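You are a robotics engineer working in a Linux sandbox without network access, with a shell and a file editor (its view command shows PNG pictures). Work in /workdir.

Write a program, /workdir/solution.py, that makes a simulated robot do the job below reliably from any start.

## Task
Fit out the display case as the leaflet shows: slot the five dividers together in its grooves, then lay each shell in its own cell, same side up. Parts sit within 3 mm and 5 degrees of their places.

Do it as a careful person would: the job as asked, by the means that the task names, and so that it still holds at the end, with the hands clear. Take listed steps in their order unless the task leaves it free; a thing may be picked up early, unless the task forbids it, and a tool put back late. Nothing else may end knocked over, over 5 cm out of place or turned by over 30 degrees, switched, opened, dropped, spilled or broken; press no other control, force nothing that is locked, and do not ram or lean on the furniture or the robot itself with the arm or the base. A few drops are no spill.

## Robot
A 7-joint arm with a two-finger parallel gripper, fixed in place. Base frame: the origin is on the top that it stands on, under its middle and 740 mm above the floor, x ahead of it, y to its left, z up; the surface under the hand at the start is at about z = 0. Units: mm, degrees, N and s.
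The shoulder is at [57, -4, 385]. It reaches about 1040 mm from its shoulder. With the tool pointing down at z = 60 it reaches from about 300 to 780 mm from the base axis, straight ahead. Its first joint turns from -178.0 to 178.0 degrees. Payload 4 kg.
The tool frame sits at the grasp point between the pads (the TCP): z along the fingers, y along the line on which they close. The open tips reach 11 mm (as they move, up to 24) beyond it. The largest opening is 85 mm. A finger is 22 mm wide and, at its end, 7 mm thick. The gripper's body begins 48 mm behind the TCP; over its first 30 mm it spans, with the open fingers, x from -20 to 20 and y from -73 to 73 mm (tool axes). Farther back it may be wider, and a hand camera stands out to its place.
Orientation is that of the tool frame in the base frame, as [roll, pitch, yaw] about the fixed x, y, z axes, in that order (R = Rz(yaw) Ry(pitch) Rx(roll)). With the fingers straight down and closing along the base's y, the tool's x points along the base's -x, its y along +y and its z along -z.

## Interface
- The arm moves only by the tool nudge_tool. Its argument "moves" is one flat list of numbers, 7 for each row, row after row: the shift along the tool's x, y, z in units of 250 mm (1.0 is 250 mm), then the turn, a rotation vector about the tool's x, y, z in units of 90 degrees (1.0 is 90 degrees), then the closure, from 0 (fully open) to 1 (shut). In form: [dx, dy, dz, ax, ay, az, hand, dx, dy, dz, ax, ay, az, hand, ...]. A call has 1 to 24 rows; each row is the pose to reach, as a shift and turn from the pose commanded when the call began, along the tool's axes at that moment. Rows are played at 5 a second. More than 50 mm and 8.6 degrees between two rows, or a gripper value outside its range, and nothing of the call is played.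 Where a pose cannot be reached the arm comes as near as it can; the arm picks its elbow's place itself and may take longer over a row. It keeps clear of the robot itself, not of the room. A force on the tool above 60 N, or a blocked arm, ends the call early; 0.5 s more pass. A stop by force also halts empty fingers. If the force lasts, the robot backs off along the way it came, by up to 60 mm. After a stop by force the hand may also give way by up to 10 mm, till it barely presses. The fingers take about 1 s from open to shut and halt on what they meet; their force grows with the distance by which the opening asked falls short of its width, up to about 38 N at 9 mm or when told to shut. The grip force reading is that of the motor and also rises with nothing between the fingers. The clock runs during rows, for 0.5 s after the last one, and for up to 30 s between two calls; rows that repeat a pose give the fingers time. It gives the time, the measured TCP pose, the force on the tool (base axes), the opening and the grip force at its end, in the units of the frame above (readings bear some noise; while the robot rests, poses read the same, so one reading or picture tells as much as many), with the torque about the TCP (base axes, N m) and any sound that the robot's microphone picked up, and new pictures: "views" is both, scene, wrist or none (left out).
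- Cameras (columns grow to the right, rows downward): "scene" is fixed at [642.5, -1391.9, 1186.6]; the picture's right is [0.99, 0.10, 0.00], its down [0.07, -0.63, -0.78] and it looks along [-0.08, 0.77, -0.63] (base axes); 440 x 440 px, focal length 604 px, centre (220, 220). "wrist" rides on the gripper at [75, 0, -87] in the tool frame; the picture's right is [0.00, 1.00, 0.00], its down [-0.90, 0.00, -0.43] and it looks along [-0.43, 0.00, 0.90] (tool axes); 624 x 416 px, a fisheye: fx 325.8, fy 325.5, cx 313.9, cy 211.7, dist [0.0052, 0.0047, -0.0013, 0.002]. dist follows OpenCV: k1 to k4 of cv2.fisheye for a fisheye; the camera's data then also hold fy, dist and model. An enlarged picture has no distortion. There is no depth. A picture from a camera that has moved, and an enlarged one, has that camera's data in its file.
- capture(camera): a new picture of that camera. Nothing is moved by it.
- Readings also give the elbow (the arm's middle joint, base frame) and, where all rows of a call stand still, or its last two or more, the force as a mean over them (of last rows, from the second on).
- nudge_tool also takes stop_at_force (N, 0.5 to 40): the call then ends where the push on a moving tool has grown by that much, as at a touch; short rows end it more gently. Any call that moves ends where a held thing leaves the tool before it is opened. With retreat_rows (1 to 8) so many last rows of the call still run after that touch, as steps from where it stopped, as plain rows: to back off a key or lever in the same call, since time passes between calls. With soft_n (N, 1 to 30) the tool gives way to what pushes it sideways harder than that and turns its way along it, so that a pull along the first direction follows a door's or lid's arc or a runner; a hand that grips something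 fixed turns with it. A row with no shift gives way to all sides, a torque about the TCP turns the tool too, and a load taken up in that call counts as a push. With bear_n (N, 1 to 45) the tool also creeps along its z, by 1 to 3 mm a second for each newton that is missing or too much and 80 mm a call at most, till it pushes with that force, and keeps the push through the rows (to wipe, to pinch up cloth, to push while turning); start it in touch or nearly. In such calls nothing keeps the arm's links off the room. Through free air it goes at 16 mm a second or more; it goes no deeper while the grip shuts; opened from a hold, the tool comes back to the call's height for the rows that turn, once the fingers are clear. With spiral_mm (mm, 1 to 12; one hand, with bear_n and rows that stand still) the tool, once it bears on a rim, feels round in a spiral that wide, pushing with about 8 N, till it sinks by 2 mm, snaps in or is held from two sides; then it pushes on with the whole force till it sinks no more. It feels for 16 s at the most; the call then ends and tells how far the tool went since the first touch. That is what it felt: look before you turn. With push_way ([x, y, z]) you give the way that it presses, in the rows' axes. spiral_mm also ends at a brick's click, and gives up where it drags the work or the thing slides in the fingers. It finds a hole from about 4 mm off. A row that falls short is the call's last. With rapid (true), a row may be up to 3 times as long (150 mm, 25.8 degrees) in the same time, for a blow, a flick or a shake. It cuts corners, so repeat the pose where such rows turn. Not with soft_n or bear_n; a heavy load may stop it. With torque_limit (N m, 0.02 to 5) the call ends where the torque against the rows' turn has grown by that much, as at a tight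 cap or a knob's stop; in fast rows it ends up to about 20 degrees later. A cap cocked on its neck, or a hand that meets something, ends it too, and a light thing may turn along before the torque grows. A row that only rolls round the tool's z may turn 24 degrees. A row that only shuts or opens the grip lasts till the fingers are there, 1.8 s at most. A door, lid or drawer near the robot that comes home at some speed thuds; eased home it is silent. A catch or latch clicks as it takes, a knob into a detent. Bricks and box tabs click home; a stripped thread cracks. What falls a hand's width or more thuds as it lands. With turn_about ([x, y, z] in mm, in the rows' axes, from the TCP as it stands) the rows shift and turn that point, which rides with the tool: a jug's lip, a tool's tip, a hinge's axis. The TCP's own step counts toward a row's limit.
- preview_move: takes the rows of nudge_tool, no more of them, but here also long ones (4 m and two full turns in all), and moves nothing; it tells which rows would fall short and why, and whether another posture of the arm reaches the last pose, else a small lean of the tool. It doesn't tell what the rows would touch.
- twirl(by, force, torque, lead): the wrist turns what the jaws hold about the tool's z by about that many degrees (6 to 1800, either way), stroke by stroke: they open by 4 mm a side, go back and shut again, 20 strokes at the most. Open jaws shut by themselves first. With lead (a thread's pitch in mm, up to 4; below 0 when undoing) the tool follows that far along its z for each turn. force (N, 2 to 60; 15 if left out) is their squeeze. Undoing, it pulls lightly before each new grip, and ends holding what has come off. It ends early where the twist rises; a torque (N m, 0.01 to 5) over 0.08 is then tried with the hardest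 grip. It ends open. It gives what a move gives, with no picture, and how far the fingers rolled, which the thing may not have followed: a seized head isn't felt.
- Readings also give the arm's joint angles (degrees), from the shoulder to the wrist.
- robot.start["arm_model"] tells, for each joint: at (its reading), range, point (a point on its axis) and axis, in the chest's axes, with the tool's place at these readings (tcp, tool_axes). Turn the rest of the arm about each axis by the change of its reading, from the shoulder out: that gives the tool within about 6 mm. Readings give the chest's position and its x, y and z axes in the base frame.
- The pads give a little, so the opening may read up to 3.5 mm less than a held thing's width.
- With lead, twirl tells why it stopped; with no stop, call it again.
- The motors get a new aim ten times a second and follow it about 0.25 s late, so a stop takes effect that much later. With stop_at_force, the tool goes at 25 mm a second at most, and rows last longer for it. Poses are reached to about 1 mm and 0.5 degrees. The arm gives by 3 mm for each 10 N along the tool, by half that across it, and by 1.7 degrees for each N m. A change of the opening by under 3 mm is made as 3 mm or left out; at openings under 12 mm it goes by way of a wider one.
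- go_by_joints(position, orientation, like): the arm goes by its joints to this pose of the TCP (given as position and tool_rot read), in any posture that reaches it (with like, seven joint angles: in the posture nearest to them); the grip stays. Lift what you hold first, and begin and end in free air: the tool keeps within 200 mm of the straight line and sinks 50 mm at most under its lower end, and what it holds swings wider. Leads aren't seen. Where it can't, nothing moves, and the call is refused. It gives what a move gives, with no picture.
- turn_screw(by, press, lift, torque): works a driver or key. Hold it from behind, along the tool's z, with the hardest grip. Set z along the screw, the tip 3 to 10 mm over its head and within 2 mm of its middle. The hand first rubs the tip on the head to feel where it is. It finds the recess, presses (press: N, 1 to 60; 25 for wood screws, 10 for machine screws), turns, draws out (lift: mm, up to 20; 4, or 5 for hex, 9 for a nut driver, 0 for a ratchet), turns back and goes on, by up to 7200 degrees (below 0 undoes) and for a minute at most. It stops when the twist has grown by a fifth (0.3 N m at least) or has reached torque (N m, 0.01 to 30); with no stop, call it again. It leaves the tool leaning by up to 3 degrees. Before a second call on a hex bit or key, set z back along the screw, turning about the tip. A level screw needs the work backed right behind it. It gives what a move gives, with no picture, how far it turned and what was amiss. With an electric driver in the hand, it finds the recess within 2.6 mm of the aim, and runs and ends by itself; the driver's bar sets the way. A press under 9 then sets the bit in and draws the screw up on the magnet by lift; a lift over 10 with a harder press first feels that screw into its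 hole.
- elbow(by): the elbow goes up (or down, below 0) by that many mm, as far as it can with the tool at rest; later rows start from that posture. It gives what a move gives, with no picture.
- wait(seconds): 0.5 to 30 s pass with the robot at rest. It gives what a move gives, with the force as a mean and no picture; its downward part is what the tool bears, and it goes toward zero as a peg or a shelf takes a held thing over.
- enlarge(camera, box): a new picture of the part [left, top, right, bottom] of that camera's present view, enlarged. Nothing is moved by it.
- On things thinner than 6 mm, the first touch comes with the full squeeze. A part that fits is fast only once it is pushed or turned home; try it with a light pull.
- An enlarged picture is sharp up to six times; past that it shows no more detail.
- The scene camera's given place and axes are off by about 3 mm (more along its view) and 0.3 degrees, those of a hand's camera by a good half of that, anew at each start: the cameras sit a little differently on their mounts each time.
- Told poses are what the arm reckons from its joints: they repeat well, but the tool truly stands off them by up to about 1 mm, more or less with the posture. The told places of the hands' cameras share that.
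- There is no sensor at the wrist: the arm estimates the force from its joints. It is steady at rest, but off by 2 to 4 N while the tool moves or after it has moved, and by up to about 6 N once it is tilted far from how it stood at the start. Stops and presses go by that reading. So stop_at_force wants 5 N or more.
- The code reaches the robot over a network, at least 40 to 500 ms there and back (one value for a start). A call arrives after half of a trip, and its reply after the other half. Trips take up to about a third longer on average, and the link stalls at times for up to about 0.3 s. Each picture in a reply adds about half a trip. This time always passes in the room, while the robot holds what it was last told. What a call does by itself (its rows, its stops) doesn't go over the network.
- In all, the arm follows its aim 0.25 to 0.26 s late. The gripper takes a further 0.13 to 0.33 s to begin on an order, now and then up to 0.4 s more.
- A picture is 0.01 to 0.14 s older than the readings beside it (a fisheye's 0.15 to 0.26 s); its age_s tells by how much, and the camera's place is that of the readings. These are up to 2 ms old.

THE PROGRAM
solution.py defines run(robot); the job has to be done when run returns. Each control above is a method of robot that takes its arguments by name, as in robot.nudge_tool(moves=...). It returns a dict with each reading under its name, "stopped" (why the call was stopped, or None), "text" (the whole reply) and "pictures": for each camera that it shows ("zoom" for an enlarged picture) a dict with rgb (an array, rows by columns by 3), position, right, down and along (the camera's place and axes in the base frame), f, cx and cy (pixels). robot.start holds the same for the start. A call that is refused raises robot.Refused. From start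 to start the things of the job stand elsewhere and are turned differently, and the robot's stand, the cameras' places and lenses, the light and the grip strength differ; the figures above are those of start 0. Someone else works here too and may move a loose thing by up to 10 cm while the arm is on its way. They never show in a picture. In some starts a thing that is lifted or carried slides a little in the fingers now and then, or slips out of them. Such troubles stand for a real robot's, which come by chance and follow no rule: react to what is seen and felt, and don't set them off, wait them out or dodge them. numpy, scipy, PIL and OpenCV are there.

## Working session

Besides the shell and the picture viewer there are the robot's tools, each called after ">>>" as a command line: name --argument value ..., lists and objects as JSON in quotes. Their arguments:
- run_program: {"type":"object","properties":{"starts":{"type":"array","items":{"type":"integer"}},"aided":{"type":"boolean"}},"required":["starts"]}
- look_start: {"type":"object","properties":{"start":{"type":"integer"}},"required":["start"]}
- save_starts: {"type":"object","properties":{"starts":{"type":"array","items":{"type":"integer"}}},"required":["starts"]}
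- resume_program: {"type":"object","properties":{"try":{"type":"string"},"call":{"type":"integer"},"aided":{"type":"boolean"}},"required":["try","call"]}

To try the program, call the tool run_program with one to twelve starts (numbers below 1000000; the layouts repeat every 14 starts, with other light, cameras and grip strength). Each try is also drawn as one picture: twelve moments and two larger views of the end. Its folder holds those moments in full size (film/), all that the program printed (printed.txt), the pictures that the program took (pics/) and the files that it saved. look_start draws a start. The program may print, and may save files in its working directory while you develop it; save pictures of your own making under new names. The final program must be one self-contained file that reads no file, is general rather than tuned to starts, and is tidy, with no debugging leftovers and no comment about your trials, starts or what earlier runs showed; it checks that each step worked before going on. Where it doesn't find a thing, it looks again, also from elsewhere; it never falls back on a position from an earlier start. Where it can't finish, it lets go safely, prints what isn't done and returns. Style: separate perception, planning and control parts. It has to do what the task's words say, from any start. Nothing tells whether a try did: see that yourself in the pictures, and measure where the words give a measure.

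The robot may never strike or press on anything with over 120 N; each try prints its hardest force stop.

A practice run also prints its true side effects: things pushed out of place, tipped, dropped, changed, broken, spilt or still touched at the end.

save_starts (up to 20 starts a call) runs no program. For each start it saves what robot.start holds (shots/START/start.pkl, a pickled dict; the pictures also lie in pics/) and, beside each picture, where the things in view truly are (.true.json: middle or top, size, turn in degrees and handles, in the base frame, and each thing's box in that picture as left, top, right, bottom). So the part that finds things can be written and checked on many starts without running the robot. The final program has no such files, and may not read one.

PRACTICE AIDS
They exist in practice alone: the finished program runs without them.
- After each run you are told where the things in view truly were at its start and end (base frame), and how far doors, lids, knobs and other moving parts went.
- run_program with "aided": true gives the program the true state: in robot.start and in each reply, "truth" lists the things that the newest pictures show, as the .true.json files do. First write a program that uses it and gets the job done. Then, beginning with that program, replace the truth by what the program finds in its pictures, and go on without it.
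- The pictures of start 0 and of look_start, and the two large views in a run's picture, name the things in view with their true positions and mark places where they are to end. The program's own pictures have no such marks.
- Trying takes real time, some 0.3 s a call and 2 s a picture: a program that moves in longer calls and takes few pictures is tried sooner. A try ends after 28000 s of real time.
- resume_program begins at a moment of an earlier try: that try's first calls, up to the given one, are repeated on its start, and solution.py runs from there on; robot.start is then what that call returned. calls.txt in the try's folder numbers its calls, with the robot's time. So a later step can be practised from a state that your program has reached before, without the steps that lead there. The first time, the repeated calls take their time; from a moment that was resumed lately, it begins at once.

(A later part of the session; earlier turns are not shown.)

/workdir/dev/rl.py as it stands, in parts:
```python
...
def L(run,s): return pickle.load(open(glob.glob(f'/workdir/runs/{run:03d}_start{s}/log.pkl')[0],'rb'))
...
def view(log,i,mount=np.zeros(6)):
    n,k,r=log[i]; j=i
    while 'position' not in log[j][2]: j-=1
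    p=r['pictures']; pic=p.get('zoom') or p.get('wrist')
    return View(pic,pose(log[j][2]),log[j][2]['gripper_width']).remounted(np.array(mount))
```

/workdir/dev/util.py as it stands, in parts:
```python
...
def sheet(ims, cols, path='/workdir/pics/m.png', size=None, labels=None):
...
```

```bash
cd /workdir; cat src/60_bench.py src/70_dividers.py src/80_shells.py src/90_run.py
```

```text
# ---------------------------------------------------------------------------------------------
# Control: keeping track of the case, the rack and the tray
# ---------------------------------------------------------------------------------------------

CLEAR_HEIGHT = 100.0
HUB_HEIGHT = 150.0
OVERVIEW_HEIGHT = 470.0


class Bench:
    """Knows where the big things stand, and looks for them again when a picture disagrees."""

    def __init__(self, arm):
        self.arm = arm
        self.case = self.rack = self.tray = self.felt = None

    def survey(self):
        self.arm.rise_to(360.0)
        self.arm.open_to(FULL_OPENING)
        self._find_case_anywhere()
        for _ in range(4):
            self.overview()
            if self._calibrate():
                return
        raise Failure("the case doesn't look the same from all sides")

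    def _find_case_anywhere(self):
        """Looks with the scene camera, then with the hand camera all round the arm's front."""
        score, self.case = find_fixture(self.arm.look_from_room(), CASE, [300.0, 0.0], 650.0)
        for azimuth in (0.0, 45.0, 90.0, -45.0, -90.0):
            if score > 0.5:
                return
            middle = FIRST_JOINT_AXIS + 450.0 * direction(azimuth)
            self.arm.travel([camera_over(middle, OVERVIEW_HEIGHT + 50.0, azimuth + 180.0, 10.0)])
            score, self.case = find_fixture(self.arm.look(), CASE, middle, 350.0)
        if score <= 0.5:
            raise Failure("the case is nowhere to be seen")

    def overview(self):
        """Finds everything anew from high above the case; gives that picture."""
        self.arm.rise_to(CLEAR_HEIGHT)
        self.arm.travel([camera_over(self.case.world([0.0, -40.0, 0.0]), OVERVIEW_HEIGHT, self.case.yaw - 90.0)])
        view = self.arm.look()
        score, case = find_fixture(view, CASE, self.case.at, 160.0)
        if score < 0.4:
            raise Failure("the case is not where it was")
        self.case, _ = fit_edges(view, case, case_edges, 4.0)
        _, colours, valid = view.plan(self.case, (300.0, 300.0), 6.0)
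        self.felt = felt_tones(tones(colours), valid)
        self.rack, self.tray = (self._beside_case(view, fixture, side) for fixture, side in ((RACK, -1), (TRAY, 1)))
        print('overview', round(score, 2), *[(p.at[:2].round(), round(p.yaw, 1)) for p in (self.case, self.rack, self.tray)])  #D
        return view

    def _beside_case(self, view, fixture, side):
        _, frame = find_fixture(view, fixture, self.case.world([side * 330.0, 0.0, 0.0]), 200.0)
        return Pose.flat(*frame.at[:2], self.case.yaw + wrap(frame.yaw - self.case.yaw, 180.0))

    def _calibrate(self):
        """Finds the hand camera's mount from four views of the case; False if they disagree."""
        views = []
        for heading, lean, height in ((90.0, 0.0, 170.0), (180.0, 0.0, 150.0), (-90.0, 0.0, 170.0), (-45.0, 25.0, 130.0)):
            self.arm.travel([Pose.hand(self.case.at + height * UP, self.case.yaw + heading, lean)])
            views.append(self.arm.look())
        mount, case, support = fit_mount(views, self.case)
        if support < 0.75:
            return False
        self.arm.mount, self.case = mount, case
        return True

    def refit_case(self, view, doubt, held=False):
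        """Brings the case's frame up to date; False if the case is not about where it was."""
        case, support = fit_edges(view, self.case, case_edges, doubt, held)
        print('   case', (self.case.inverse() * case).at[:2].round(2), round(wrap(case.yaw - self.case.yaw), 2), round(support, 2))  #D
        if support > 0.5:
            self.case = case
        return support > 0.5

    def refit_rack(self, view):
        rack, support = fit_edges(view, self.rack, rack_edges, 4.0)
        print('   rack', (self.rack.inverse() * rack).at[:2].round(2), round(wrap(rack.yaw - self.rack.yaw), 2), round(support, 2))  #D
        if support > 0.35:
            self.rack = rack
        return support > 0.35

    def go_to_hub(self, heading):
        """Brings the hand upright above the case, with the elbow up."""
        self.arm.rise_to(CLEAR_HEIGHT)
        self.arm.travel([Pose.hand(self.case.at + HUB_HEIGHT * UP, heading)])
        self.arm.raise_elbow()
        print('   hub', self.arm.joints)  #D


# ---------------------------------------------------------------------------------------------
# Control: dividers
# ---------------------------------------------------------------------------------------------

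DIVIDER_OPENING = 17.0
ABOVE_CLIPS = 28.0
ABOVE_ALL = 80.0
ABOVE_CROSSINGS = 13.0


class DividerFitter:
    """Brings one divider from the rack into its grooves. `hold` is its frame in the hand while it is held."""

    def __init__(self, bench, divider):
        self.bench, self.arm, self.divider = bench, bench.arm, divider
        self.place = Pose([0.0, divider.slot, DIVIDER_TOP])
        self.hold = None

    def fit(self):
        for _ in range(7):
            try:
                if self._holding():
                    self._stand_in_rack()
                elif not self._take():
                    self._stand_in_rack()
                else:
                    self._insert()
                    return True
            except Failure as failure:
                print(f"{self.divider.name}: {failure}")
        return False

    def _holding(self):
        if self.arm.opening < DIVIDER_THICKNESS / 2 or self.arm.closure < 1.0:
            self.hold = None
        return self.hold is not None

    def _seat(self):
        return self.bench.case * self.divider.seat

    def _choose_grip(self, frame):
        fitting = FITTING_GRIPS[self.divider.length]
        for choice in fitting + FETCHING_GRIPS:
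            if self.arm.can_reach(self._way_down(divider_grip(frame, *choice))):
                return choice, choice in fitting
        raise Failure("it is out of reach")

    def _way_down(self, hand):
        """Hand poses from high above the rack down to `hand`, keeping away from the robot's stand."""
        rack = self.bench.rack
        aside = rack.axes[:, 1] * max(0.0, -40.0 - rack.local(hand.at)[1])
        return [hand.shifted(aside).raised(ABOVE_ALL), hand.shifted(aside).raised(ABOVE_CLIPS + 12.0),
                hand.raised(ABOVE_CLIPS), hand]

    def _take(self):
        """Lifts the divider out of the rack; True if the grip will do for fitting it."""
        arm, bench, length = self.arm, self.bench, self.divider.length
        bench.go_to_hub(bench.rack.yaw)
        arm.open_to(DIVIDER_OPENING)
        choice, fitting = self._choose_grip(bench.rack * self.place)
        print('DIVIDER', self.divider.name, choice)  #D
        arm.travel(self._way_down(divider_grip(bench.rack * self.place, *choice))[:1])
        view = arm.look()
        rack_seen = bench.refit_rack(view)
        frame, support = fit_divider(view, bench.rack * self.place, length, 2.0)
        if rack_seen and support > 0.5:
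            arm.travel(self._way_down(divider_grip(frame, *choice))[1:3])
            frame, support = fit_divider(arm.look(), frame, length, 1.5)
        print('   seen', ((bench.rack * self.place).inverse() * frame).at.round(1), round(support, 2), arm.joints)  #D
        if not rack_seen or support < 0.5:
            arm.travel(self._way_down(divider_grip(frame, *choice))[1::-1])
            bench.go_to_hub(bench.rack.yaw)
            bench.overview()
            raise Failure("it is not where it was")
        way = self._way_down(divider_grip(frame, *choice))
        arm.line(way[2])
        if arm.feel_to(way[3]):
            arm.open_to(0.0)
            self.hold = centred_in_jaws(arm.pose.inverse() * frame)
        arm.travel(way[2:3], 10.0)
        arm.travel(way[1::-1])
        if not self._holding():
            raise Failure("the fingers missed it")
        return fitting

    def _stand_in_rack(self):
        """Stands the held divider on the rack's floor, where it can be gripped anew."""
        arm, bench = self.arm, self.bench
        arm.rise_to(CLEAR_HEIGHT + 20.0)
        above_case = Pose.flat(*bench.case.at[:2], bench.rack.yaw, DIVIDER_TOP + ABOVE_ALL) * self.hold.inverse()
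        turn_first = [above_case] if abs(wrap(arm.aim.heading - above_case.heading)) > 40.0 else []
        arm.travel(turn_first + [(bench.rack * REGRIP_PLACE).raised(ABOVE_ALL) * self.hold.inverse()])
        if not bench.refit_rack(arm.look()):
            bench.overview()
            raise Failure("the rack is not where it was")
        hand = bench.rack * REGRIP_PLACE * self.hold.inverse()
        arm.travel([hand.raised(ABOVE_CLIPS + 10.0)])
        arm.feel_to(hand.raised(-3.0), 6.0)
        print('   stood', (arm.pose.at - hand.at).round(1), arm.force)  #D
        arm.open_to(DIVIDER_OPENING)
        self.place, self.hold = REGRIP_PLACE, None
        arm.travel([arm.aim.raised(ABOVE_ALL)], 20.0)

    def _measure(self, doubt):
        """Measures the case and the held divider in one picture; False if the case has been moved."""
        view, length = self.arm.look(), self.divider.length
        if not self.bench.refit_case(view, doubt, held=True):
            return False
        frame, support = fit_divider(view, self.arm.pose * self.hold, length, 0.5)
        offset = end_offset(view, frame, length, -1, 4.0 * doubt)
        print('   held', ((self.arm.pose * self.hold).inverse() * frame).at.round(2), round(support, 2), offset)  #D
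        if support < 0.7 or offset is None:
            raise Failure("it has shifted in the fingers")
        self.hold = self.arm.pose.inverse() * frame * Pose([offset, 0.0, 0.0])
        return True

    def _hand_above_seat(self, height):
        return self._seat().raised(height) * self.hold.inverse()

    def _insert(self):
        arm, bench = self.arm, self.bench
        level = Pose.flat(*bench.case.at[:2], bench.rack.yaw, DIVIDER_TOP + ABOVE_ALL) * self.hold.inverse()
        arm.travel([level, self._hand_above_seat(ABOVE_ALL)])
        for _ in range(3):
            if self._measure(2.0) and self._line_up():
                break
            bench.overview()
            arm.travel([self._hand_above_seat(ABOVE_ALL)])
        else:
            raise Failure("the case keeps moving")
        hand = arm.aim.raised(-self.divider.hover)
        if not (self._enter_grooves(hand) and self._press_home(hand)):
            arm.line(hand.raised(self.divider.hover + 10.0), 8.0)
            raise Failure("it didn't go into its grooves")
        arm.open_to(DIVIDER_OPENING - 2.0)
        self.hold = None
        arm.travel([hand.raised(ABOVE_ALL)], 20.0)

    def _enter_grooves(self, hand):
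        """Lowers it to just above the crossings. An end that stays on a wall tips it in the fingers."""
        before = self.hold
        if not self.arm.line(hand.raised(ABOVE_CROSSINGS), 4.0, stop_at_force=8.0):
            return False
        self.arm.follow([self.arm.aim])
        seen = self._measure(0.8)
        print('   entered', (before.inverse() * self.hold).at.round(2), self.arm.force)  #D
        return seen and abs((before.inverse() * self.hold).at[0]) < 1.0

    def _press_home(self, hand):
        """The crossings hold by friction, so a short divider needs a firm push."""
        arm, force = self.arm, 10.0 if self.divider.length == LONG else 30.0
        arm.line(hand.raised(-2.0 - 0.4 * force), 4.0, stop_at_force=force)
        height = self._seat().local((arm.pose * self.hold).at)[2]
        print('   DOWN', round(height, 1), misalignment(arm.pose * self.hold, self._seat(), self.divider.length).round(2), arm.force, arm.joints)  #D
        return height < 2.0 and self._holding()

    def _line_up(self):
        """Brings the divider just above its grooves and in line with them; False if the case has been moved."""
        arm, hover = self.arm, self.divider.hover
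        arm.travel([self._hand_above_seat(hover + 15.0)])
        if not arm.feel_to(self._hand_above_seat(hover)):
            raise Failure("it met something above the case")
        for _ in range(6):
            self._settle()
            if not self._measure(0.8):
                return False
            along, across, ends = misalignment(arm.pose * self.hold, self._seat(), self.divider.length)
            print('   error', round(along, 2), round(across, 2), round(ends, 2))  #D
            if along < 0.45 and across + ends < 0.4:
                break
        return True

    def _settle(self):
        """The joints come to rest a little off their aim, so step away and back until they rest well."""
        arm, goal = self.arm, self._hand_above_seat(self.divider.hover)
        for step in range(10):
            along, across, ends = misalignment(arm.pose * self.hold, self._seat(), self.divider.length)
            if along < 0.35 and across + ends < 0.3:
                return
            size = (1.4 + 0.15 * step) * (-1) ** step
            away = goal.swung(size, goal.at) if ends > 0.2 else goal.shifted(self._seat().axes @ [size, 0.8 * size, 0.0])
            if not arm.follow([away, goal, goal]):
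                raise Failure("the arm stopped above the case")


# ---------------------------------------------------------------------------------------------
# Control: shells
# ---------------------------------------------------------------------------------------------

SHELL_VIEW_HEIGHT = 190.0
SHELL_LIFT = 45.0
AIMED_SHIFT, AIMED_TURN = 1.6, 2.5


class ShellLayer:
    """Lays the shells in their cells. `spots` holds where each was last seen."""

    def __init__(self, bench):
        self.bench, self.arm = bench, bench.arm
        self.spots, self.frames = {}, {}

    def survey_tray(self):
        self.bench.overview()
        self.arm.travel_to_first(viewpoints(self.bench.tray.at, 330.0, self.bench.case))
        view = self.arm.look()
        for shell in SHELLS:
            score, frame = find_shell(view, shell, self.bench.felt, self.bench.tray.at, 160.0)
            self.spots[shell] = frame.at
            print('  spot', shell.name, round(score, 2), frame.at.round())  #D

    def _inspect(self, shell, point):
        """Looks straight down at `point`; gives the picture and the shell's frame if it lies there."""
        arm, felt = self.arm, self.bench.felt
        arm.rise_to(70.0)
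        arm.travel_to_first(viewpoints(point, SHELL_VIEW_HEIGHT, self.bench.case))
        view = arm.look()
        frame, support = fit_shell(arm.look_closer(view, point, 36.0), shell, felt, point)
        print('   inspect', shell.name, frame.at.round(1), round(frame.yaw, 1), round(support, 2), arm.joints)  #D
        if support < 0.6:
            return view, None
        yaw = self.bench.case.yaw + wrap(frame.yaw - self.bench.case.yaw, shell.period)
        self.frames[shell] = Pose.flat(*frame.at[:2], yaw, shell.level)
        self.spots[shell] = frame.at
        return view, self.frames[shell]

    def _locate(self, shell):
        for _ in range(3):
            view, frame = self._inspect(shell, self.spots[shell])
            if frame is not None:
                return view, frame
            self.spots[shell] = find_shell(view, shell, self.bench.felt, self.spots[shell], 140.0)[1].at
        raise Failure("it is not where it was")

    def _obstacles(self, shell):
        parts = [case_obstacles(self.bench.case)]
        for other, spot in self.spots.items():
            if other is not shell:
                ring = 17.0 * np.array([direction(angle) for angle in range(0, 360, 6)])
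                parts.append(self.frames[other].world(other.outline[0]) if other in self.frames else spot + ring)
        return np.vstack(parts)

    def _carry(self, shell, frame, goal):
        arm, bench = self.arm, self.bench
        for grip in islice(shell_grips(shell, frame, goal, bench.case, self._obstacles(shell)), 30):
            pick, place = frame * grip.hand, goal * grip.hand
            if arm.can_reach([pick.raised(SHELL_LIFT), pick, pick.raised(SHELL_LIFT), place.raised(SHELL_LIFT), place]):
                break
        else:
            raise Failure("no grip is in reach")
        print('   grip', round(grip.hand.heading), round(np.degrees(np.arcsin(grip.hand.axes[2, 0]))), round(grip.width, 1), round(grip.opening, 1))  #D
        arm.open_to(grip.opening)
        arm.travel([pick.raised(SHELL_LIFT), pick.raised(26.0)])
        if not arm.feel_to(pick):
            raise Failure("the fingers met something on their way down")
        arm.open_to(grip.width - 5.0)
        hold = frame.inverse() * arm.pose
        print('   gripped', arm.opening, arm.force, (arm.pose.at - pick.at).round(1), arm.joints)  #D
        arm.travel([pick.raised(SHELL_LIFT)], 12.0)
        place = goal * grip.hand
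        arm.travel([place.raised(SHELL_LIFT)])
        view = arm.look()
        shift = goal
        if not bench.refit_case(view, 1.5):
            raise Failure("the case is not where it was")
        place = bench.case * shell.cell * self.aims[shell] * grip.hand
        arm.travel([place.raised(26.0)])
        ok = arm.feel_to(place.raised(-0.5), 6.0)
        print('   placed', ok, arm.opening, arm.force, (arm.pose.at - place.at).round(1), arm.joints)  #D
        arm.open_to(grip.width + 4.0)
        self.spots[shell] = (bench.case * shell.cell).at
        arm.travel([arm.aim.raised(SHELL_LIFT)], 12.0)

    def lay(self, shell):
        self.aims = {shell: Pose([0, 0, 0])}
        for attempt in range(4):
            try:
                view, frame = self._locate(shell)
                goal = self.bench.case * shell.cell
                if np.linalg.norm(frame.at - goal.at) < 30.0:
                    self.bench.refit_case(view, 1.5)
                    goal = self.bench.case * shell.cell
                    error = goal.inverse() * frame
                    print('SHELL', shell.name, error.at[:2].round(1), round(wrap(error.yaw, shell.period), 1))  #D
                    if np.hypot(*error.at[:2]) < AIMED_SHIFT and abs(wrap(error.yaw, shell.period)) < AIMED_TURN:
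                        return True
                if attempt < 3:
                    self._carry(shell, frame, goal)
            except Failure as failure:
                print(f"{shell.name}: {failure}")
                self.arm.rise_to(70.0)
        return False


# ---------------------------------------------------------------------------------------------
# The job
# ---------------------------------------------------------------------------------------------

def run(robot):
    arm = Arm(robot)
    bench = Bench(arm)
    bench.survey()
    for divider in DIVIDERS:
        if not DividerFitter(bench, divider).fit():
            print("not done:", divider.name)
            return
    layer = ShellLayer(bench)
    layer.survey_tray()
    for shell in SHELLS:
        if not layer.lay(shell):
            print("not done:", shell.name)
    bench.overview()
```

```bash
cd /workdir; cat dev/build.py dev/harness.py dev/rl.py dev/util.py dev/shl.py dev/t_shell.py dev/drift.py dev/base.py
```

```text
import glob,sys
src=''.join(open(f).read() for f in sorted(glob.glob('/workdir/src/[0-9]*.py')))
open('/workdir/dev/prog.py','w').write(src)
if len(sys.argv)>1:
    if sys.argv[1]=='clean': src=''.join(l for l in src.splitlines(True) if not l.rstrip().endswith('#D'))
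    extra=''.join(open(f'/workdir/dev/{a}.py').read() for a in sys.argv[1:] if a!='clean')
    open('/workdir/solution.py','w').write(src.rstrip('\n')+'\n'+extra)


import pickle, sys, traceback
_run = run
class _Rec:
    def __init__(s, robot):
        s._r = robot; s.start = robot.start; s.Refused = robot.Refused; s.log = [('start', {}, robot.start)]; s.t = 0
    def __getattr__(s, name):
        f = getattr(s._r, name)
        def g(**k):
            try: r = f(**k)
            except s.Refused as e:
                s.log.append((name, k, str(e))); raise
            s.log.append((name, k, r)); s.t = r.get('time_s', s.t); return r
        return g
class _Out:
    def __init__(s, rec): s.f = open('out.txt', 'w'); s.rec = rec; s.new = True
    def write(s, t):
        if s.new: s.f.write(f'[{len(s.rec.log)-1} {s.rec.t:.0f}s] ')
        s.f.write(t); s.new = t.endswith('\n'); s.f.flush()
    def flush(s): pass
def run(robot):
    rec = _Rec(robot); old = sys.stdout; sys.stdout = _Out(rec); np.set_printoptions(suppress=True, linewidth=200)
    try: _run(rec)
    except Exception: print(traceback.format_exc())
    finally:
        sys.stdout = old; pickle.dump(rec.log, open('log.pkl', 'wb'))
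    print(''.join(open('out.txt').readlines()[-2:])[-300:])
from prog import *
import pickle,glob
np.set_printoptions(suppress=True,linewidth=200)
def L(run,s): return pickle.load(open(glob.glob(f'/workdir/runs/{run:03d}_start{s}/log.pkl')[0],'rb'))
def pose(r): return Pose(r['position'],turn('xyz',r['tool_rot']))
def rv(R): return Rotation.from_matrix(R).as_rotvec(degrees=True)
def view(log,i,mount=np.zeros(6)):
    n,k,r=log[i]; j=i
    while 'position' not in log[j][2]: j-=1
    p=r['pictures']; pic=p.get('zoom') or p.get('wrist')
    return View(pic,pose(log[j][2]),log[j][2]['gripper_width']).remounted(np.array(mount))
import numpy as np, cv2, pickle, json, glob
def load(run):
    return pickle.load(open(glob.glob(f'/workdir/runs/{run:03d}_*/log.pkl')[0],'rb'))
def sheet(ims, cols, path='/workdir/pics/m.png', size=None, labels=None):
    if size: ims=[cv2.resize(i,(size,int(size*i.shape[0]/i.shape[1])),interpolation=cv2.INTER_AREA if size<i.shape[1] else cv2.INTER_CUBIC) for i in ims]
    ims=[np.dstack([i]*3) if i.ndim==2 else i for i in ims]
    h=max(i.shape[0] for i in ims); w=max(i.shape[1] for i in ims)
    rows=-(-len(ims)//cols); W=np.zeros((rows*h,cols*w,3),np.uint8)
    for k,i in enumerate(ims):
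        y,x=(k//cols)*h,(k%cols)*w; W[y:y+i.shape[0],x:x+i.shape[1]]=np.clip(i,0,255)
        if labels: cv2.putText(W,str(labels[k]),(x+4,y+16),0,0.5,(255,255,0),1,cv2.LINE_AA)
    cv2.imwrite(path,W[...,::-1])
def project(pic,P):
    P=np.asarray(P,float); A=np.array([pic['right'],pic['down'],pic['along']]); c=(P-pic['position'])@A.T
    if pic.get('model')=='fisheye':
        r=np.hypot(c[...,0],c[...,1])+1e-9; t=np.arctan2(r,c[...,2]); k=pic['dist']
        d=t*(1+k[0]*t**2+k[1]*t**4+k[2]*t**6+k[3]*t**8)
        return np.stack([pic['f']*d*c[...,0]/r+pic['cx'],pic['fy']*d*c[...,1]/r+pic['cy']],-1)
    return np.stack([pic['f']*c[...,0]/c[...,2]+pic['cx'],pic['f']*c[...,1]/c[...,2]+pic['cy']],-1)
def ray(pic,uv):
    uv=np.asarray(uv,float); A=np.array([pic['right'],pic['down'],pic['along']])
    x=(uv[...,0]-pic['cx'])/pic['f']; y=(uv[...,1]-pic['cy'])/pic.get('fy',pic['f'])
    if pic.get('model')=='fisheye':
        d=np.hypot(x,y)+1e-12; t=d.copy(); k=pic['dist']
        for _ in range(5): t=d/(1+k[0]*t**2+k[1]*t**4+k[2]*t**6+k[3]*t**8)
        c=np.stack([np.sin(t)*x/d,np.sin(t)*y/d,np.cos(t)],-1)
    else: c=np.stack([x,y,np.ones_like(x)],-1)
    c=c@A; return c/np.linalg.norm(c,axis=-1,keepdims=True)
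def hit(pic,uv,z):
    r=ray(pic,uv); return pic['position']+r*((z-pic['position'][2])/r[...,2:3])
def ortho(pic,c,z,hw,hh,res,yaw=0):
    u=np.arange(-hw,hw+1e-6,res); v=np.arange(hh,-hh-1e-6,-res); U,V=np.meshgrid(u,v); a=np.radians(yaw)
    P=np.stack([c[0]+U*np.cos(a)-V*np.sin(a),c[1]+U*np.sin(a)+V*np.cos(a),U*0+z],-1)
    m=project(pic,P).astype(np.float32)
    return cv2.remap(pic['rgb'],m[...,0],m[...,1],cv2.INTER_CUBIC)
from rl import *
from util import sheet
import re
names='snail urchin teal mussel conch clam scallop periwinkle cockle turret cowrie whelk'.split()
YAW=dict(scallop=74,cockle=89,mussel=98,clam=113,whelk=72,snail=65,turret=100,periwinkle=85,urchin=76,cowrie=111,conch=102,teal=86.5)
HT=dict(scallop=16,cockle=22,mussel=17,clam=17,whelk=20,snail=22,turret=17,periwinkle=20,urchin=20,cowrie=20,conch=22,teal=22)
order='scallop cockle mussel clam whelk snail turret periwinkle urchin cowrie conch teal'.split()
CELL={n:(-91.5+61*(i%4),61-61*(i//4)) for i,n in enumerate(order)}
D={n:[] for n in names}
for s in (105,106,110):
    log=L(14,s); line=open(f'/workdir/runs/014_start{s}/out.txt').readline()
    M=np.array(re.search(r'mount \[(.*)\]',line).group(1).split(),float)[3:9]
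    A=s!=105; T=Pose.flat(0,0,-45 if A else 0); org=np.array([697,-236,0.]) if A else np.array([660,325.5,0])
    for k,n in enumerate(names):
        p=org+T.world([64*(k//4-1),62*(k%4-2),8+HT[n]/2])
        D[n].append((view(log,20+4*k,M),Pose(p,turn('z',YAW[n]+T.yaw-60)),view(log,19+4*k,M)))
leaf=np.load('leaf.npy')
def leafcut(n,half=26,pitch=.2):
    a=np.arange(-round(half/pitch),round(half/pitch)+1)*pitch; u,v=np.meshgrid(a,a)
    return cv2.remap(leaf.astype(np.float32),((u+CELL[n][0]+140)*4).astype(np.float32),((110-v-CELL[n][1])*4).astype(np.float32),cv2.INTER_CUBIC)
if __name__=='__main__':
    ims=[]
    for n in order:
        ims.append(leafcut(n)[::-1])
        for v,f,_ in D[n]: ims.append(v.plan(f,(26,26),.2)[1][::-1])
    sheet(ims,8,size=190)
from shl import *
import time
OUT,POS=pickle.load(open('out14.pkl','rb'))
S=dict(zip(order,SHELLS)); felt=[]
for s in (105,106,110):
    log=L(14,s); i=[i for i,(n,k,r) in enumerate(log) if n=='capture'][0]; v=view(log,i)
    pts,c,val=v.plan(Pose([*v.camera.at[:2],0]),(300,300),6); felt.append(felt_tones(tones(c),val))
for n in order:
    o=n
    for k in range(3):
        z,f,v=D[n][k]; t=time.time()
        sc,fr=find_shell(v,S[n],felt[k],f.at,120); t1=time.time()
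        g,sup=fit_shell(z,S[n],felt[k],fr.at); t2=time.time()
        e=f.inverse()*g; e0=f.inverse()*fr
        o+=f' | {sc:.2f} {np.hypot(*e0.at[:2]):.1f} {wrap(e0.yaw,S[n].period):.0f} > {sup:.2f} {e.at[:2].round(1)} {wrap(e.yaw,S[n].period):.1f}'
    print(o,round(t1-t,2),round(t2-t1,2))
from rl import *
import sys
log=L(int(sys.argv[1]),int(sys.argv[2])); a,b=int(sys.argv[3]),int(sys.argv[4])
aim=pose(log[0][2])
for i,(n,k,r) in enumerate(log[1:],1):
    if isinstance(r,str): continue
    if n=='nudge_tool':
        m=np.array(k['moves']).reshape(-1,7)[-1]; aim=aim*Pose(m[:3]*250,Rotation.from_rotvec(m[3:6]*90,degrees=True).as_matrix())
    if 'position' in r and n!='preview_move':
        p=pose(r)
        if a<=i<=b: print(i,n,len(k.get('moves',[]))//7,(p.at-aim.at).round(1),rv(p.axes@aim.axes.T).round(2),r['joint angles'],(r['stopped'] or '')[:30])
        if r['stopped']: aim=p
import numpy as np, cv2, pickle
from scipy.spatial.transform import Rotation as Rot

def rot_of(rpy): return Rot.from_euler('xyz', rpy, degrees=True).as_matrix()
def rpy_of(R): return [float(v) for v in Rot.from_matrix(R).as_euler('xyz', degrees=True)]
def down(yaw, lean=0.0):
    return Rot.from_euler('z', yaw, degrees=True).as_matrix() @ Rot.from_euler('y', -lean, degrees=True).as_matrix() @ np.diag([-1., 1, -1])
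CAM = np.array([75., 0, -87])
def wrap(a): return (a + 180) % 360 - 180
LOG = []; VERB = False
class Arm:
    def __init__(s, robot):
        s.r = robot; s.take(robot.start); s.grip = 0.0; s.p, s.R = s.mp.copy(), s.mR.copy()
    def take(s, rep):
        s.last = rep; s.mp = np.array(rep['position'], float); s.mR = rot_of(rep['tool_rot'])
    def rows(s, p, R, grip, step=45., ang=8.):
        d = s.R.T @ (np.asarray(p, float) - s.p); w = Rot.from_matrix(s.R.T @ R).as_rotvec(degrees=True)
        n = max(1, int(np.ceil(max(np.linalg.norm(d) / step, np.linalg.norm(w) / ang))))
        return d, w, n
    def joint(s, p, R):
        az = lambda p: np.degrees(np.arctan2(p[1], p[0] - 60))
        hd = lambda R: np.degrees(np.arctan2(-R[1, 0], -R[0, 0]))
        j0 = s.last['joint angles'][6]; j1 = wrap(180 - az(p) + hd(R))
        est = j1 - j0 + az(p) - az(s.p)
        turn = est + wrap(hd(R) - hd(s.R) - est)
        h0 = hd(s.R); p0 = s.p.copy(); n = int(np.ceil(abs(turn) / 150))
        for i in range(1, n):
            s.move(p0 + (np.array(p) - p0) * i / n, down(h0 + turn * i / n))
        return s.move(p, R)
    def move(s, p, R=None, grip=None, step=45., hold=0, **kw):
        R = s.R if R is None else R; grip = s.grip if grip is None else grip
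        while True:
            d, w, n = s.rows(p, R, grip, step)
            m = min(n, 24 - hold)
            mv = []
            for i in list(range(1, m + 1)) + [m] * (hold if m == n else 0):
                mv += list(d * i / n / 250) + list(w * i / n / 90) + [grip]
            k = dict(kw)
            if m < n: k.pop('views', None)
            rep = s.r.nudge_tool(moves=[float(v) for v in mv], **k)
            s.take(rep); s.grip = grip
            s.p = s.p + s.R @ d * m / n; s.R = s.R @ Rot.from_rotvec(w * m / n, degrees=True).as_matrix()
            if rep['stopped'] or 'out of reach' in rep['text']:
                print('STOPPED', rep['text']); s.p, s.R = s.mp.copy(), s.mR.copy(); return rep
            if m == n:
                if VERB: print('move', np.round(p, 1), 'err', np.round(s.mp - s.p, 1), np.round(Rot.from_matrix(s.mR @ s.R.T).as_rotvec(degrees=True), 2), rep['joint angles'], rep['gripper_width'], rep['wrist_force'], rep['time_s'])
                return rep
    def shot(s, tag, point=None, half=None):
        if point is None:
            pic = s.r.capture(camera='wrist')['pictures']['wrist']
        else:
            c = s.mR.T @ (np.asarray(point, float) - s.mp) - CAM
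            v = np.array([c[1], c @ [-.903, 0, -.43], c @ [-.43, 0, .903]])
            th = np.arctan2(np.hypot(v[0], v[1]), v[2]); u = v[:2] / max(np.hypot(v[0], v[1]), 1e-9) * th * 325.8 + [313.9, 211.7]
            h = half / np.linalg.norm(c) * 325.8
            box = [max(0, u[0] - h), max(0, u[1] - h), min(624, u[0] + h), min(416, u[1] + h)]
            pic = s.r.enlarge(camera='wrist', box=[int(b) for b in box])['pictures']['zoom']
        LOG.append(dict(tag=tag, pic=pic, p=s.mp, R=s.mR, rep={k: v for k, v in s.last.items() if k != 'pictures'}))
        return pic
def dump():
    pickle.dump(LOG, open('log.pkl', 'wb'))
```

View /workdir/start0/pics/000_scene.png

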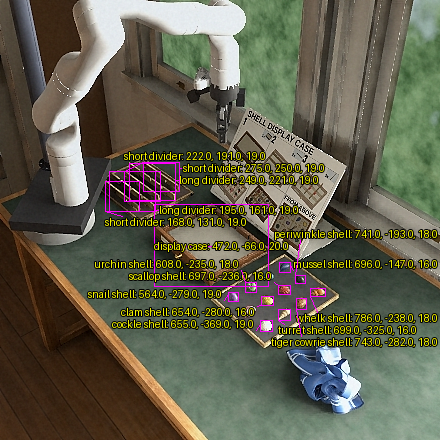

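View /workdir/start0/pics/000_wrist.png

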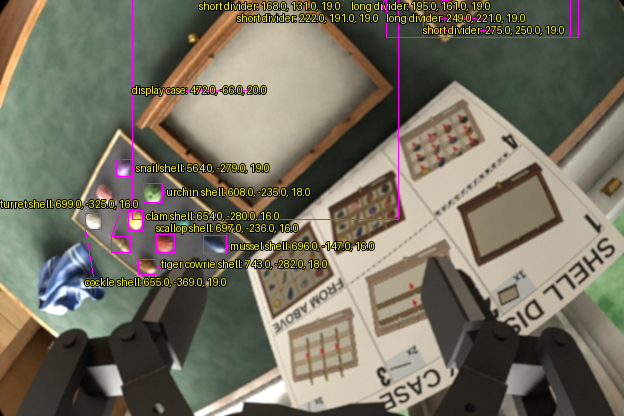

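```bash
cd /workdir; head -120 runs/018_start203/out.txt | cut -c1-170; ls runs/018_start203; cat shots/0/pics/*wrist*.true.json | head -60
```

```text
[6 12s] overview 0.83 (array([386., 300.]), -0.5) (array([ 80., 307.]), 2.0) (array([660., 295.]), -1.0)
[15 28s] mount [-0.2, -1.25, 0.19, 0.04, 1.49, 1.78, 0.05, -0.07, -0.1, -0.12, 0.03, -0.01, 0.1, 0.18, -0.32, -0.02, -0.28, 0.06, 0.04, 0.07, 0.31] 0.92
[17 32s]    hub [ 28.9  40.3 -20.3 105.8  21.7  37.7 119.8]
[19 35s] DIVIDER back long divider (-35.0, 15.0)
[21 37s]    rack [-3.44 -1.97] 0.5 0.71
[23 39s]    seen [-0. -2.  0.] 1.0 [ 62.1  49.  -23.1 124.6  11.4  12.7  93. ]
[30 48s]    case [0.72 0.25] 0.09 0.91
[30 48s]    held [0.   0.31 0.  ] 0.97 1.9888807438348122
[39 58s]    case [-0.32 -0.34] -0.0 0.97
[39 58s]    held [ 0.   -0.06  0.  ] 0.97 -0.28103111796045255
[39 58s]    error 0.08 0.55 0.15
[45 64s]    case [0.15 0.09] -0.07 0.96
[45 64s]    held [0.   0.21 0.  ] 0.97 -0.06429684840647099
[45 64s]    error 0.37 0.17 0.3
[47 66s]    case [-0.23 -0.04] 0.0 0.97
[47 66s]    held [-0.    0.06  0.  ] 0.97 -0.04972277954789205
[47 66s]    error 0.01 0.11 0.07
[50 68s]    case [0.51 0.1 ] 0.01 0.96
[50 68s]    held [0. 0. 0.] 1.0 0.2991664451100746
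[50 68s]    entered [0.3 0.  0. ] [ 0.  -0.5  0.9]
[51 70s]   STOP stopped in row 5: the force on the tool changed by as much as was asked; the commanded pose now lies on the ro [355.7 329.3  40.7] [355.8 329.1  35.2] [ 2
[51 70s]    DOWN -0.5 [0.1  0.22 0.03] [-0.3 -2.2  1. ] [ 25.4  60.4 -25.6  94.4  18.5  41.3 123.4]
[55 76s]    hub [ 32.5  39.4 -14.2 105.9  14.7  36.6 126.7]
[62 78s] DIVIDER front long divider (30.0, 25.0)
[64 81s]    rack [-0.5   0.43] 0.04 0.65
[66 82s]    seen [-0.  -2.5  0. ] 0.98 [ 35.5  52.8 -26.6 128.2   3.9  17.8 123.2]
[73 91s]    rack [ 0.51 -0.42] -0.13 0.62
[75 94s]   STOP stopped in row 6: the force on the tool changed by as much as was asked; the commanded pose now lies on the ro [114.1 362.7  41.3] [114.5 361.5  38.6] [ 4
[75 94s]    stood [-0.4  1.2 -0.3] [ 0.6 -1.9  3.7]
[79 102s]    hub [ 42.2  38.3   0.1 106.2  -0.1  35.6 140.2]
[81 103s] DIVIDER front long divider (-35.0, 15.0)
[83 106s]    rack [ 0.13 -0.37] 0.24 0.69
[85 108s]    seen [0.  1.9 0. ] 1.0 [ 69.6  47.6 -13.6 121.3 -17.   16.1 119.5]
[92 118s]    case [-0.44  0.14] 0.04 0.95
[92 118s]    held [0.   0.65 0.  ] 0.97 -6.846697824627911
[105 133s]    case [ 0.14 -0.28] -0.06 0.96
[105 133s]    held [ 0.   -0.14  0.  ] 0.92 2.888755732707935
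[105 133s]    error 3.08 0.46 0.21
[116 146s]    case [0.05 0.04] 0.04 0.95
[116 146s]    held [-0.    0.02  0.  ] 0.92 2.5959412483199173
[116 146s]    error 2.78 0.54 0.01
[127 158s]    case [0.32 0.29] 0.02 0.96
[127 158s]    held [ 0.    0.06 -0.  ] 0.97 2.753760238677927
[127 158s]    error 2.1 1.09 0.1
[138 170s]    case [-0.08  0.03] -0.03 0.95
[138 170s]    held [0.   0.18 0.  ] 0.97 0.957992961854643
[138 170s]    error 1.05 0.55 0.1
[149 183s]    case [-0.06 -0.02] 0.03 0.96
[149 183s]    held [-0.   -0.12  0.  ] 0.97 -0.07219616904666282
[149 183s]    error 0.42 1.16 0.04
[160 196s]    case [-0.24 -0.26] -0.01 0.96
[160 196s]    held [0.   0.08 0.  ] 0.97 -0.174161875536484
[160 196s]    error 0.4 0.82 0.05
[163 198s]    case [0.23 0.15] 0.02 0.96
[163 198s]    held [ 0.   -0.24  0.  ] 1.0 -0.3475097154043567
[163 198s]    entered [-0.35 -0.24 -0.  ] [-0.4  1.7 -0.3]
[164 200s]   STOP stopped in row 5: the force on the tool changed by as much as was asked; the commanded pose now lies on the ro [356.2 267.8  40.8] [355.8 268.1  34.8] [
[164 200s]    DOWN -0.1 [0.17 0.35 0.21] [-0.8 -0.6  3.4] [ 30.4  54.9  -7.2 102.8  -4.9  35.2 148.9]
[168 205s]    hub [ 41.5  38.3  -1.4 106.4   1.7  35.4 138.7]
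[170 206s] DIVIDER left short divider (-5.0, 12.0)
[172 209s]    rack [0.77 0.47] -0.14 0.66
[174 210s]    seen [0.  1.7 0. ] 0.94 [ 70.9  47.8 -10.8 116.2 -10.3  19.8 113.8]
[182 227s]    case [-0.36 -0.21] -0.04 0.93
[182 227s]    held [0.   0.16 0.  ] 1.0 0.9780493568707697
[195 242s]    case [-0.05  0.01] -0.01 0.86
[195 242s]    held [0.   0.11 0.  ] 1.0 0.12461425543958171
[195 242s]    error 0.93 0.06 0.05
[206 255s]    case [0.04 0.26] 0.04 0.89
[206 255s]    held [0.   0.11 0.  ] 1.0 0.1860915287347211
[206 255s]    error 0.44 0.11 0.09
[209 257s]    case [ 0.17 -0.14] -0.04 0.82
[209 257s]    held [ 0.   -0.18  0.  ] 1.0 -0.38365673874277206
[209 257s]    entered [-0.38 -0.18  0.  ] [-0.5  0.4  7. ]
[210 259s]    DOWN -1.4 [0.07 0.21 0.13] [-4.3 -2.1 31.5] [ 90.6  71.5  61.1 107.2 -64.3  56.7 -89.4]
[215 272s]    hub [ 41.3  38.1  -1.4 106.6   1.4  35.2 138.6]
[217 274s] DIVIDER middle short divider (-5.0, 12.0)
[219 276s]    rack [-0.91 -0.74] -0.02 0.68
[221 277s]    seen [0.  1.4 0. ] 1.0 [ 65.1  45.9 -13.6 130.8 -11.9   8.  119.2]
[229 295s]    case [-0.21 -0.15] 0.1 0.84
[229 295s]    held [0.   0.19 0.  ] 1.0 1.8349421249960471
[241 308s]    case [-0.29  0.36] -0.04 0.94
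[241 308s]    held [0.  0.2 0. ] 1.0 0.04486678462350823
[241 308s]    error 0.54 0.01 0.29
[252 321s]    case [0.31 0.01] -0.02 0.93
[252 321s]    held [ 0.  -0.4 -0. ] 1.0 0.05428698268096355
[252 321s]    error 0.7 0.07 0.12
[263 333s]    case [-0.03 -0.01] -0.01 0.94
[263 333s]    held [ 0.   -0.06  0.  ] 1.0 0.18010662483314377
[263 333s]    error 0.5 0.24 0.07
[269 339s]    case [0.01 0.05] 0.0 0.94
[269 339s]    held [-0.    0.06  0.  ] 1.0 0.04446796913410367
[269 339s]    error 0.31 0.21 0.01
[272 342s]    case [ 0.06 -0.1 ] -0.01 0.93
[272 342s]    held [ 0.    0.01 -0.  ] 1.0 -0.18270913974296832
[272 342s]    entered [-0.18  0.01  0.  ] [2.1 0.3 4.5]
[273 344s]    DOWN -0.3 [0.1  0.03 0.29] [-5.1 -1.5 31.6] [ 83.   73.   61.9  99.5 -61.7  59.4 -88.7]
[278 357s]    hub [ 41.8  38.1  -1.  106.6   1.3  35.1 138.9]
[285 358s] DIVIDER right short divider (52.0, 20.0)
[287 361s]    rack [4.38 2.37] -1.88 0.44
[289 363s]    seen [ 0.  -0.9  0. ] 1.0 [ 37.9  48.  -17.5 134.3  -9.7  12.5 140.9]
[296 372s]    rack [-4.67  1.06] 1.79 0.5
[298 375s]   STOP stopped in row 6: the force on the tool changed by as much as was asked; the commanded pose now lies on the ro [133.7 365.2  43.5] [134.1 365.3  40.7] [
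[298 375s]    stood [-0.4 -0.1 -0.2] [-0.4  0.1 -0.7]
[302 382s]    hub [ 40.8  38.2  -2.3 106.4   2.4  35.4 137.9]
[304 383s] DIVIDER right short divider (-5.0, 12.0)
[306 386s]    rack [ 0.59 -0.5 ] 0.11 0.67
[308 387s]    seen [0.  0.7 0. ] 1.0 [ 69.3  46.9 -11.8 120.6 -10.3  16.5 114.5]
[316 404s]    case [-0.13 -0.42] 0.07 0.85
[316 404s]    held [0.   0.23 0.  ] 1.0 -0.8464681654071171
[329 419s]    case [0.01 0.25] 0.02 0.85
[329 419s]    held [ 0.   -0.19 -0.  ] 1.0 0.173234858101452
[329 419s]    error 0.23 0.26 0.22
[332 422s]    case [-0.02  0.1 ] -0.04 0.87
[332 422s]    held [0.   0.13 0.  ] 1.0 -0.022648665844926086
[332 422s]    error 0.25 0.05 0.17
[335 424s]    case [-0.15 -0.11] -0.02 0.81
[335 424s]    held [-0.    0.11  0.  ] 1.0 -0.2734413250391583
[335 424s]    entered [-0.27  0.11 -0.  ] [-1.4 -1.7  7.4]
[336 426s]    DOWN 0.2 [0.03 0.45 0.4 ] [-8.2 -3.6 30.4] [ 75.3  74.9  62.4  89.4 -59.5  63.2 -89.8]
[341 436s] overview 0.61 (array([384., 283.]), 179.5) (array([654., 293.]), 90.0) (array([ 75., 313.]), 92.0)
calls.txt
film
film.png
log.pkl
out.txt
pics
printed.txt
solution.py
{"time_s": 0.0, "things": [{"name": "display case", "centre": [472.0, -66.0, 20.0], "size": [271.0, 233.0, 40.0], "yaw": -46.0, "tilt": 0, "foot_top_z": [0.0, 40.0], "box": [132, -34, 398, 219]}, {"name": "long divider", "centre": [195.0, 161.0, 19.0], "size": [247.0, 5.0, 22.0], "yaw": -42.0, "tilt": 0, "foot_top_z": [8.0, 30.0], "box": [351, -163, 545, -7]}, {"name": "long divider", "centre": [249.0, 221.0, 19.0], "size": [247.0, 5.0, 22.0], "yaw": -42.0, "tilt": 0, "foot_top_z": [8.0, 30.0], "box": [386, -132, 578, 37]}, {"name": "short divider", "centre": [168.0, 131.0, 19.0], "size": [186.0, 5.0, 22.0], "yaw": -42.0, "tilt": 0, "foot_top_z": [8.0, 30.0], "box": [347, -163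, 492, -54]}, {"name": "short divider", "centre": [222.0, 191.0, 19.0], "size": [186.0, 5.0, 22.0], "yaw": -42.0, "tilt": 0, "foot_top_z": [8.0, 30.0], "box": [385, -135, 537, -7]}, {"name": "short divider", "centre": [275.0, 250.0, 19.0], "size": [186.0, 5.0, 22.0], "yaw": -42.0, "tilt": 0, "foot_top_z": [8.0, 30.0], "box": [423, -98, 570, 37]}, {"name": "scallop shell", "centre": [697.0, -236.0, 16.0], "size": [31.0, 32.0, 16.0], "yaw": 29.0, "tilt": 0, "foot_top_z": [8.0, 24.0], "box": [156, 234, 174, 252]}, {"name": "cockle shell", "centre": [655.0, -369.0, 19.0], "size": [29.0, 28.0, 22.0], "yaw": 44.0, "tilt": 0, "foot_top_z": [8.0, 30.0], "box": [85, 213, 101, 229]}, {"name": "mussel shell", "centre": [696.0, -147.0, 16.0], "size": [39.0, 21.0, 17.0], "yaw": 53.0, "tilt": 0, "foot_top_z": [8.0, 25.0], "box": [203, 235, 226, 253]}, {"name": "clam shell", "centre": [654.0, -280.0, 16.0], "size": [26.0, 34.0, 17.0], "yaw": 68.0, "tilt": 0, "foot_top_z": [8.0, 25.0], "box": [128, 210, 142, 230]}, {"name": "whelk shell", "centre": [786.0, -238.0, 18.0], "size": [39.0, 23.0, 20.0], "yaw": 27.0, "tilt": 0, "foot_top_z": [8.0, 28.0]}, {"name": "snail shell", "centre": [564.0, -279.0, 19.0], "size": [26.0, 28.0, 22.0], "yaw": 20.0, "tilt": 0, "foot_top_z": [8.0, 30.0], "box": [116, 159, 132, 176]}, {"name": "turret shell", "centre": [699.0, -325.0, 16.0], "size": [42.0, 18.0, 17.0], "yaw": 55.0, "tilt": 0, "foot_top_z": [8.0, 25.0], "box": [111, 236, 130, 252]}, {"name": "periwinkle shell", "centre": [741.0, -193.0, 18.0], "size": [23.0, 26.0, 20.0], "yaw": 40.0, "tilt": 0, "foot_top_z": [8.0, 28.0]}, {"name": "urchin shell", "centre": [608.0, -235.0, 18.0], "size": [29.0, 30.0, 20.0], "yaw": 31.0, "tilt": 0, "foot_top_z": [8.0, 28.0], "box": [143, 183, 162, 202]}, {"name":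 "tiger cowrie shell", "centre": [743.0, -282.0, 18.0], "size": [35.0, 24.0, 20.0], "yaw": 66.0, "tilt": 0, "foot_top_z": [8.0, 28.0], "box": [138, 259, 157, 274]}]}
```

```bash
cd /workdir/dev; cat > t_end.py <<'E'
from rl import *
from util import sheet
log=L(18,203)
M=[0.04,1.49,1.78,0.05,-0.07,-0.1]
ims=[]
for i in (30,92,105,182):
    v=view(log,i,M); ims.append(v.rgb)
sheet(ims,2)
E
python3 t_end.py
```

```text
(no output)
```

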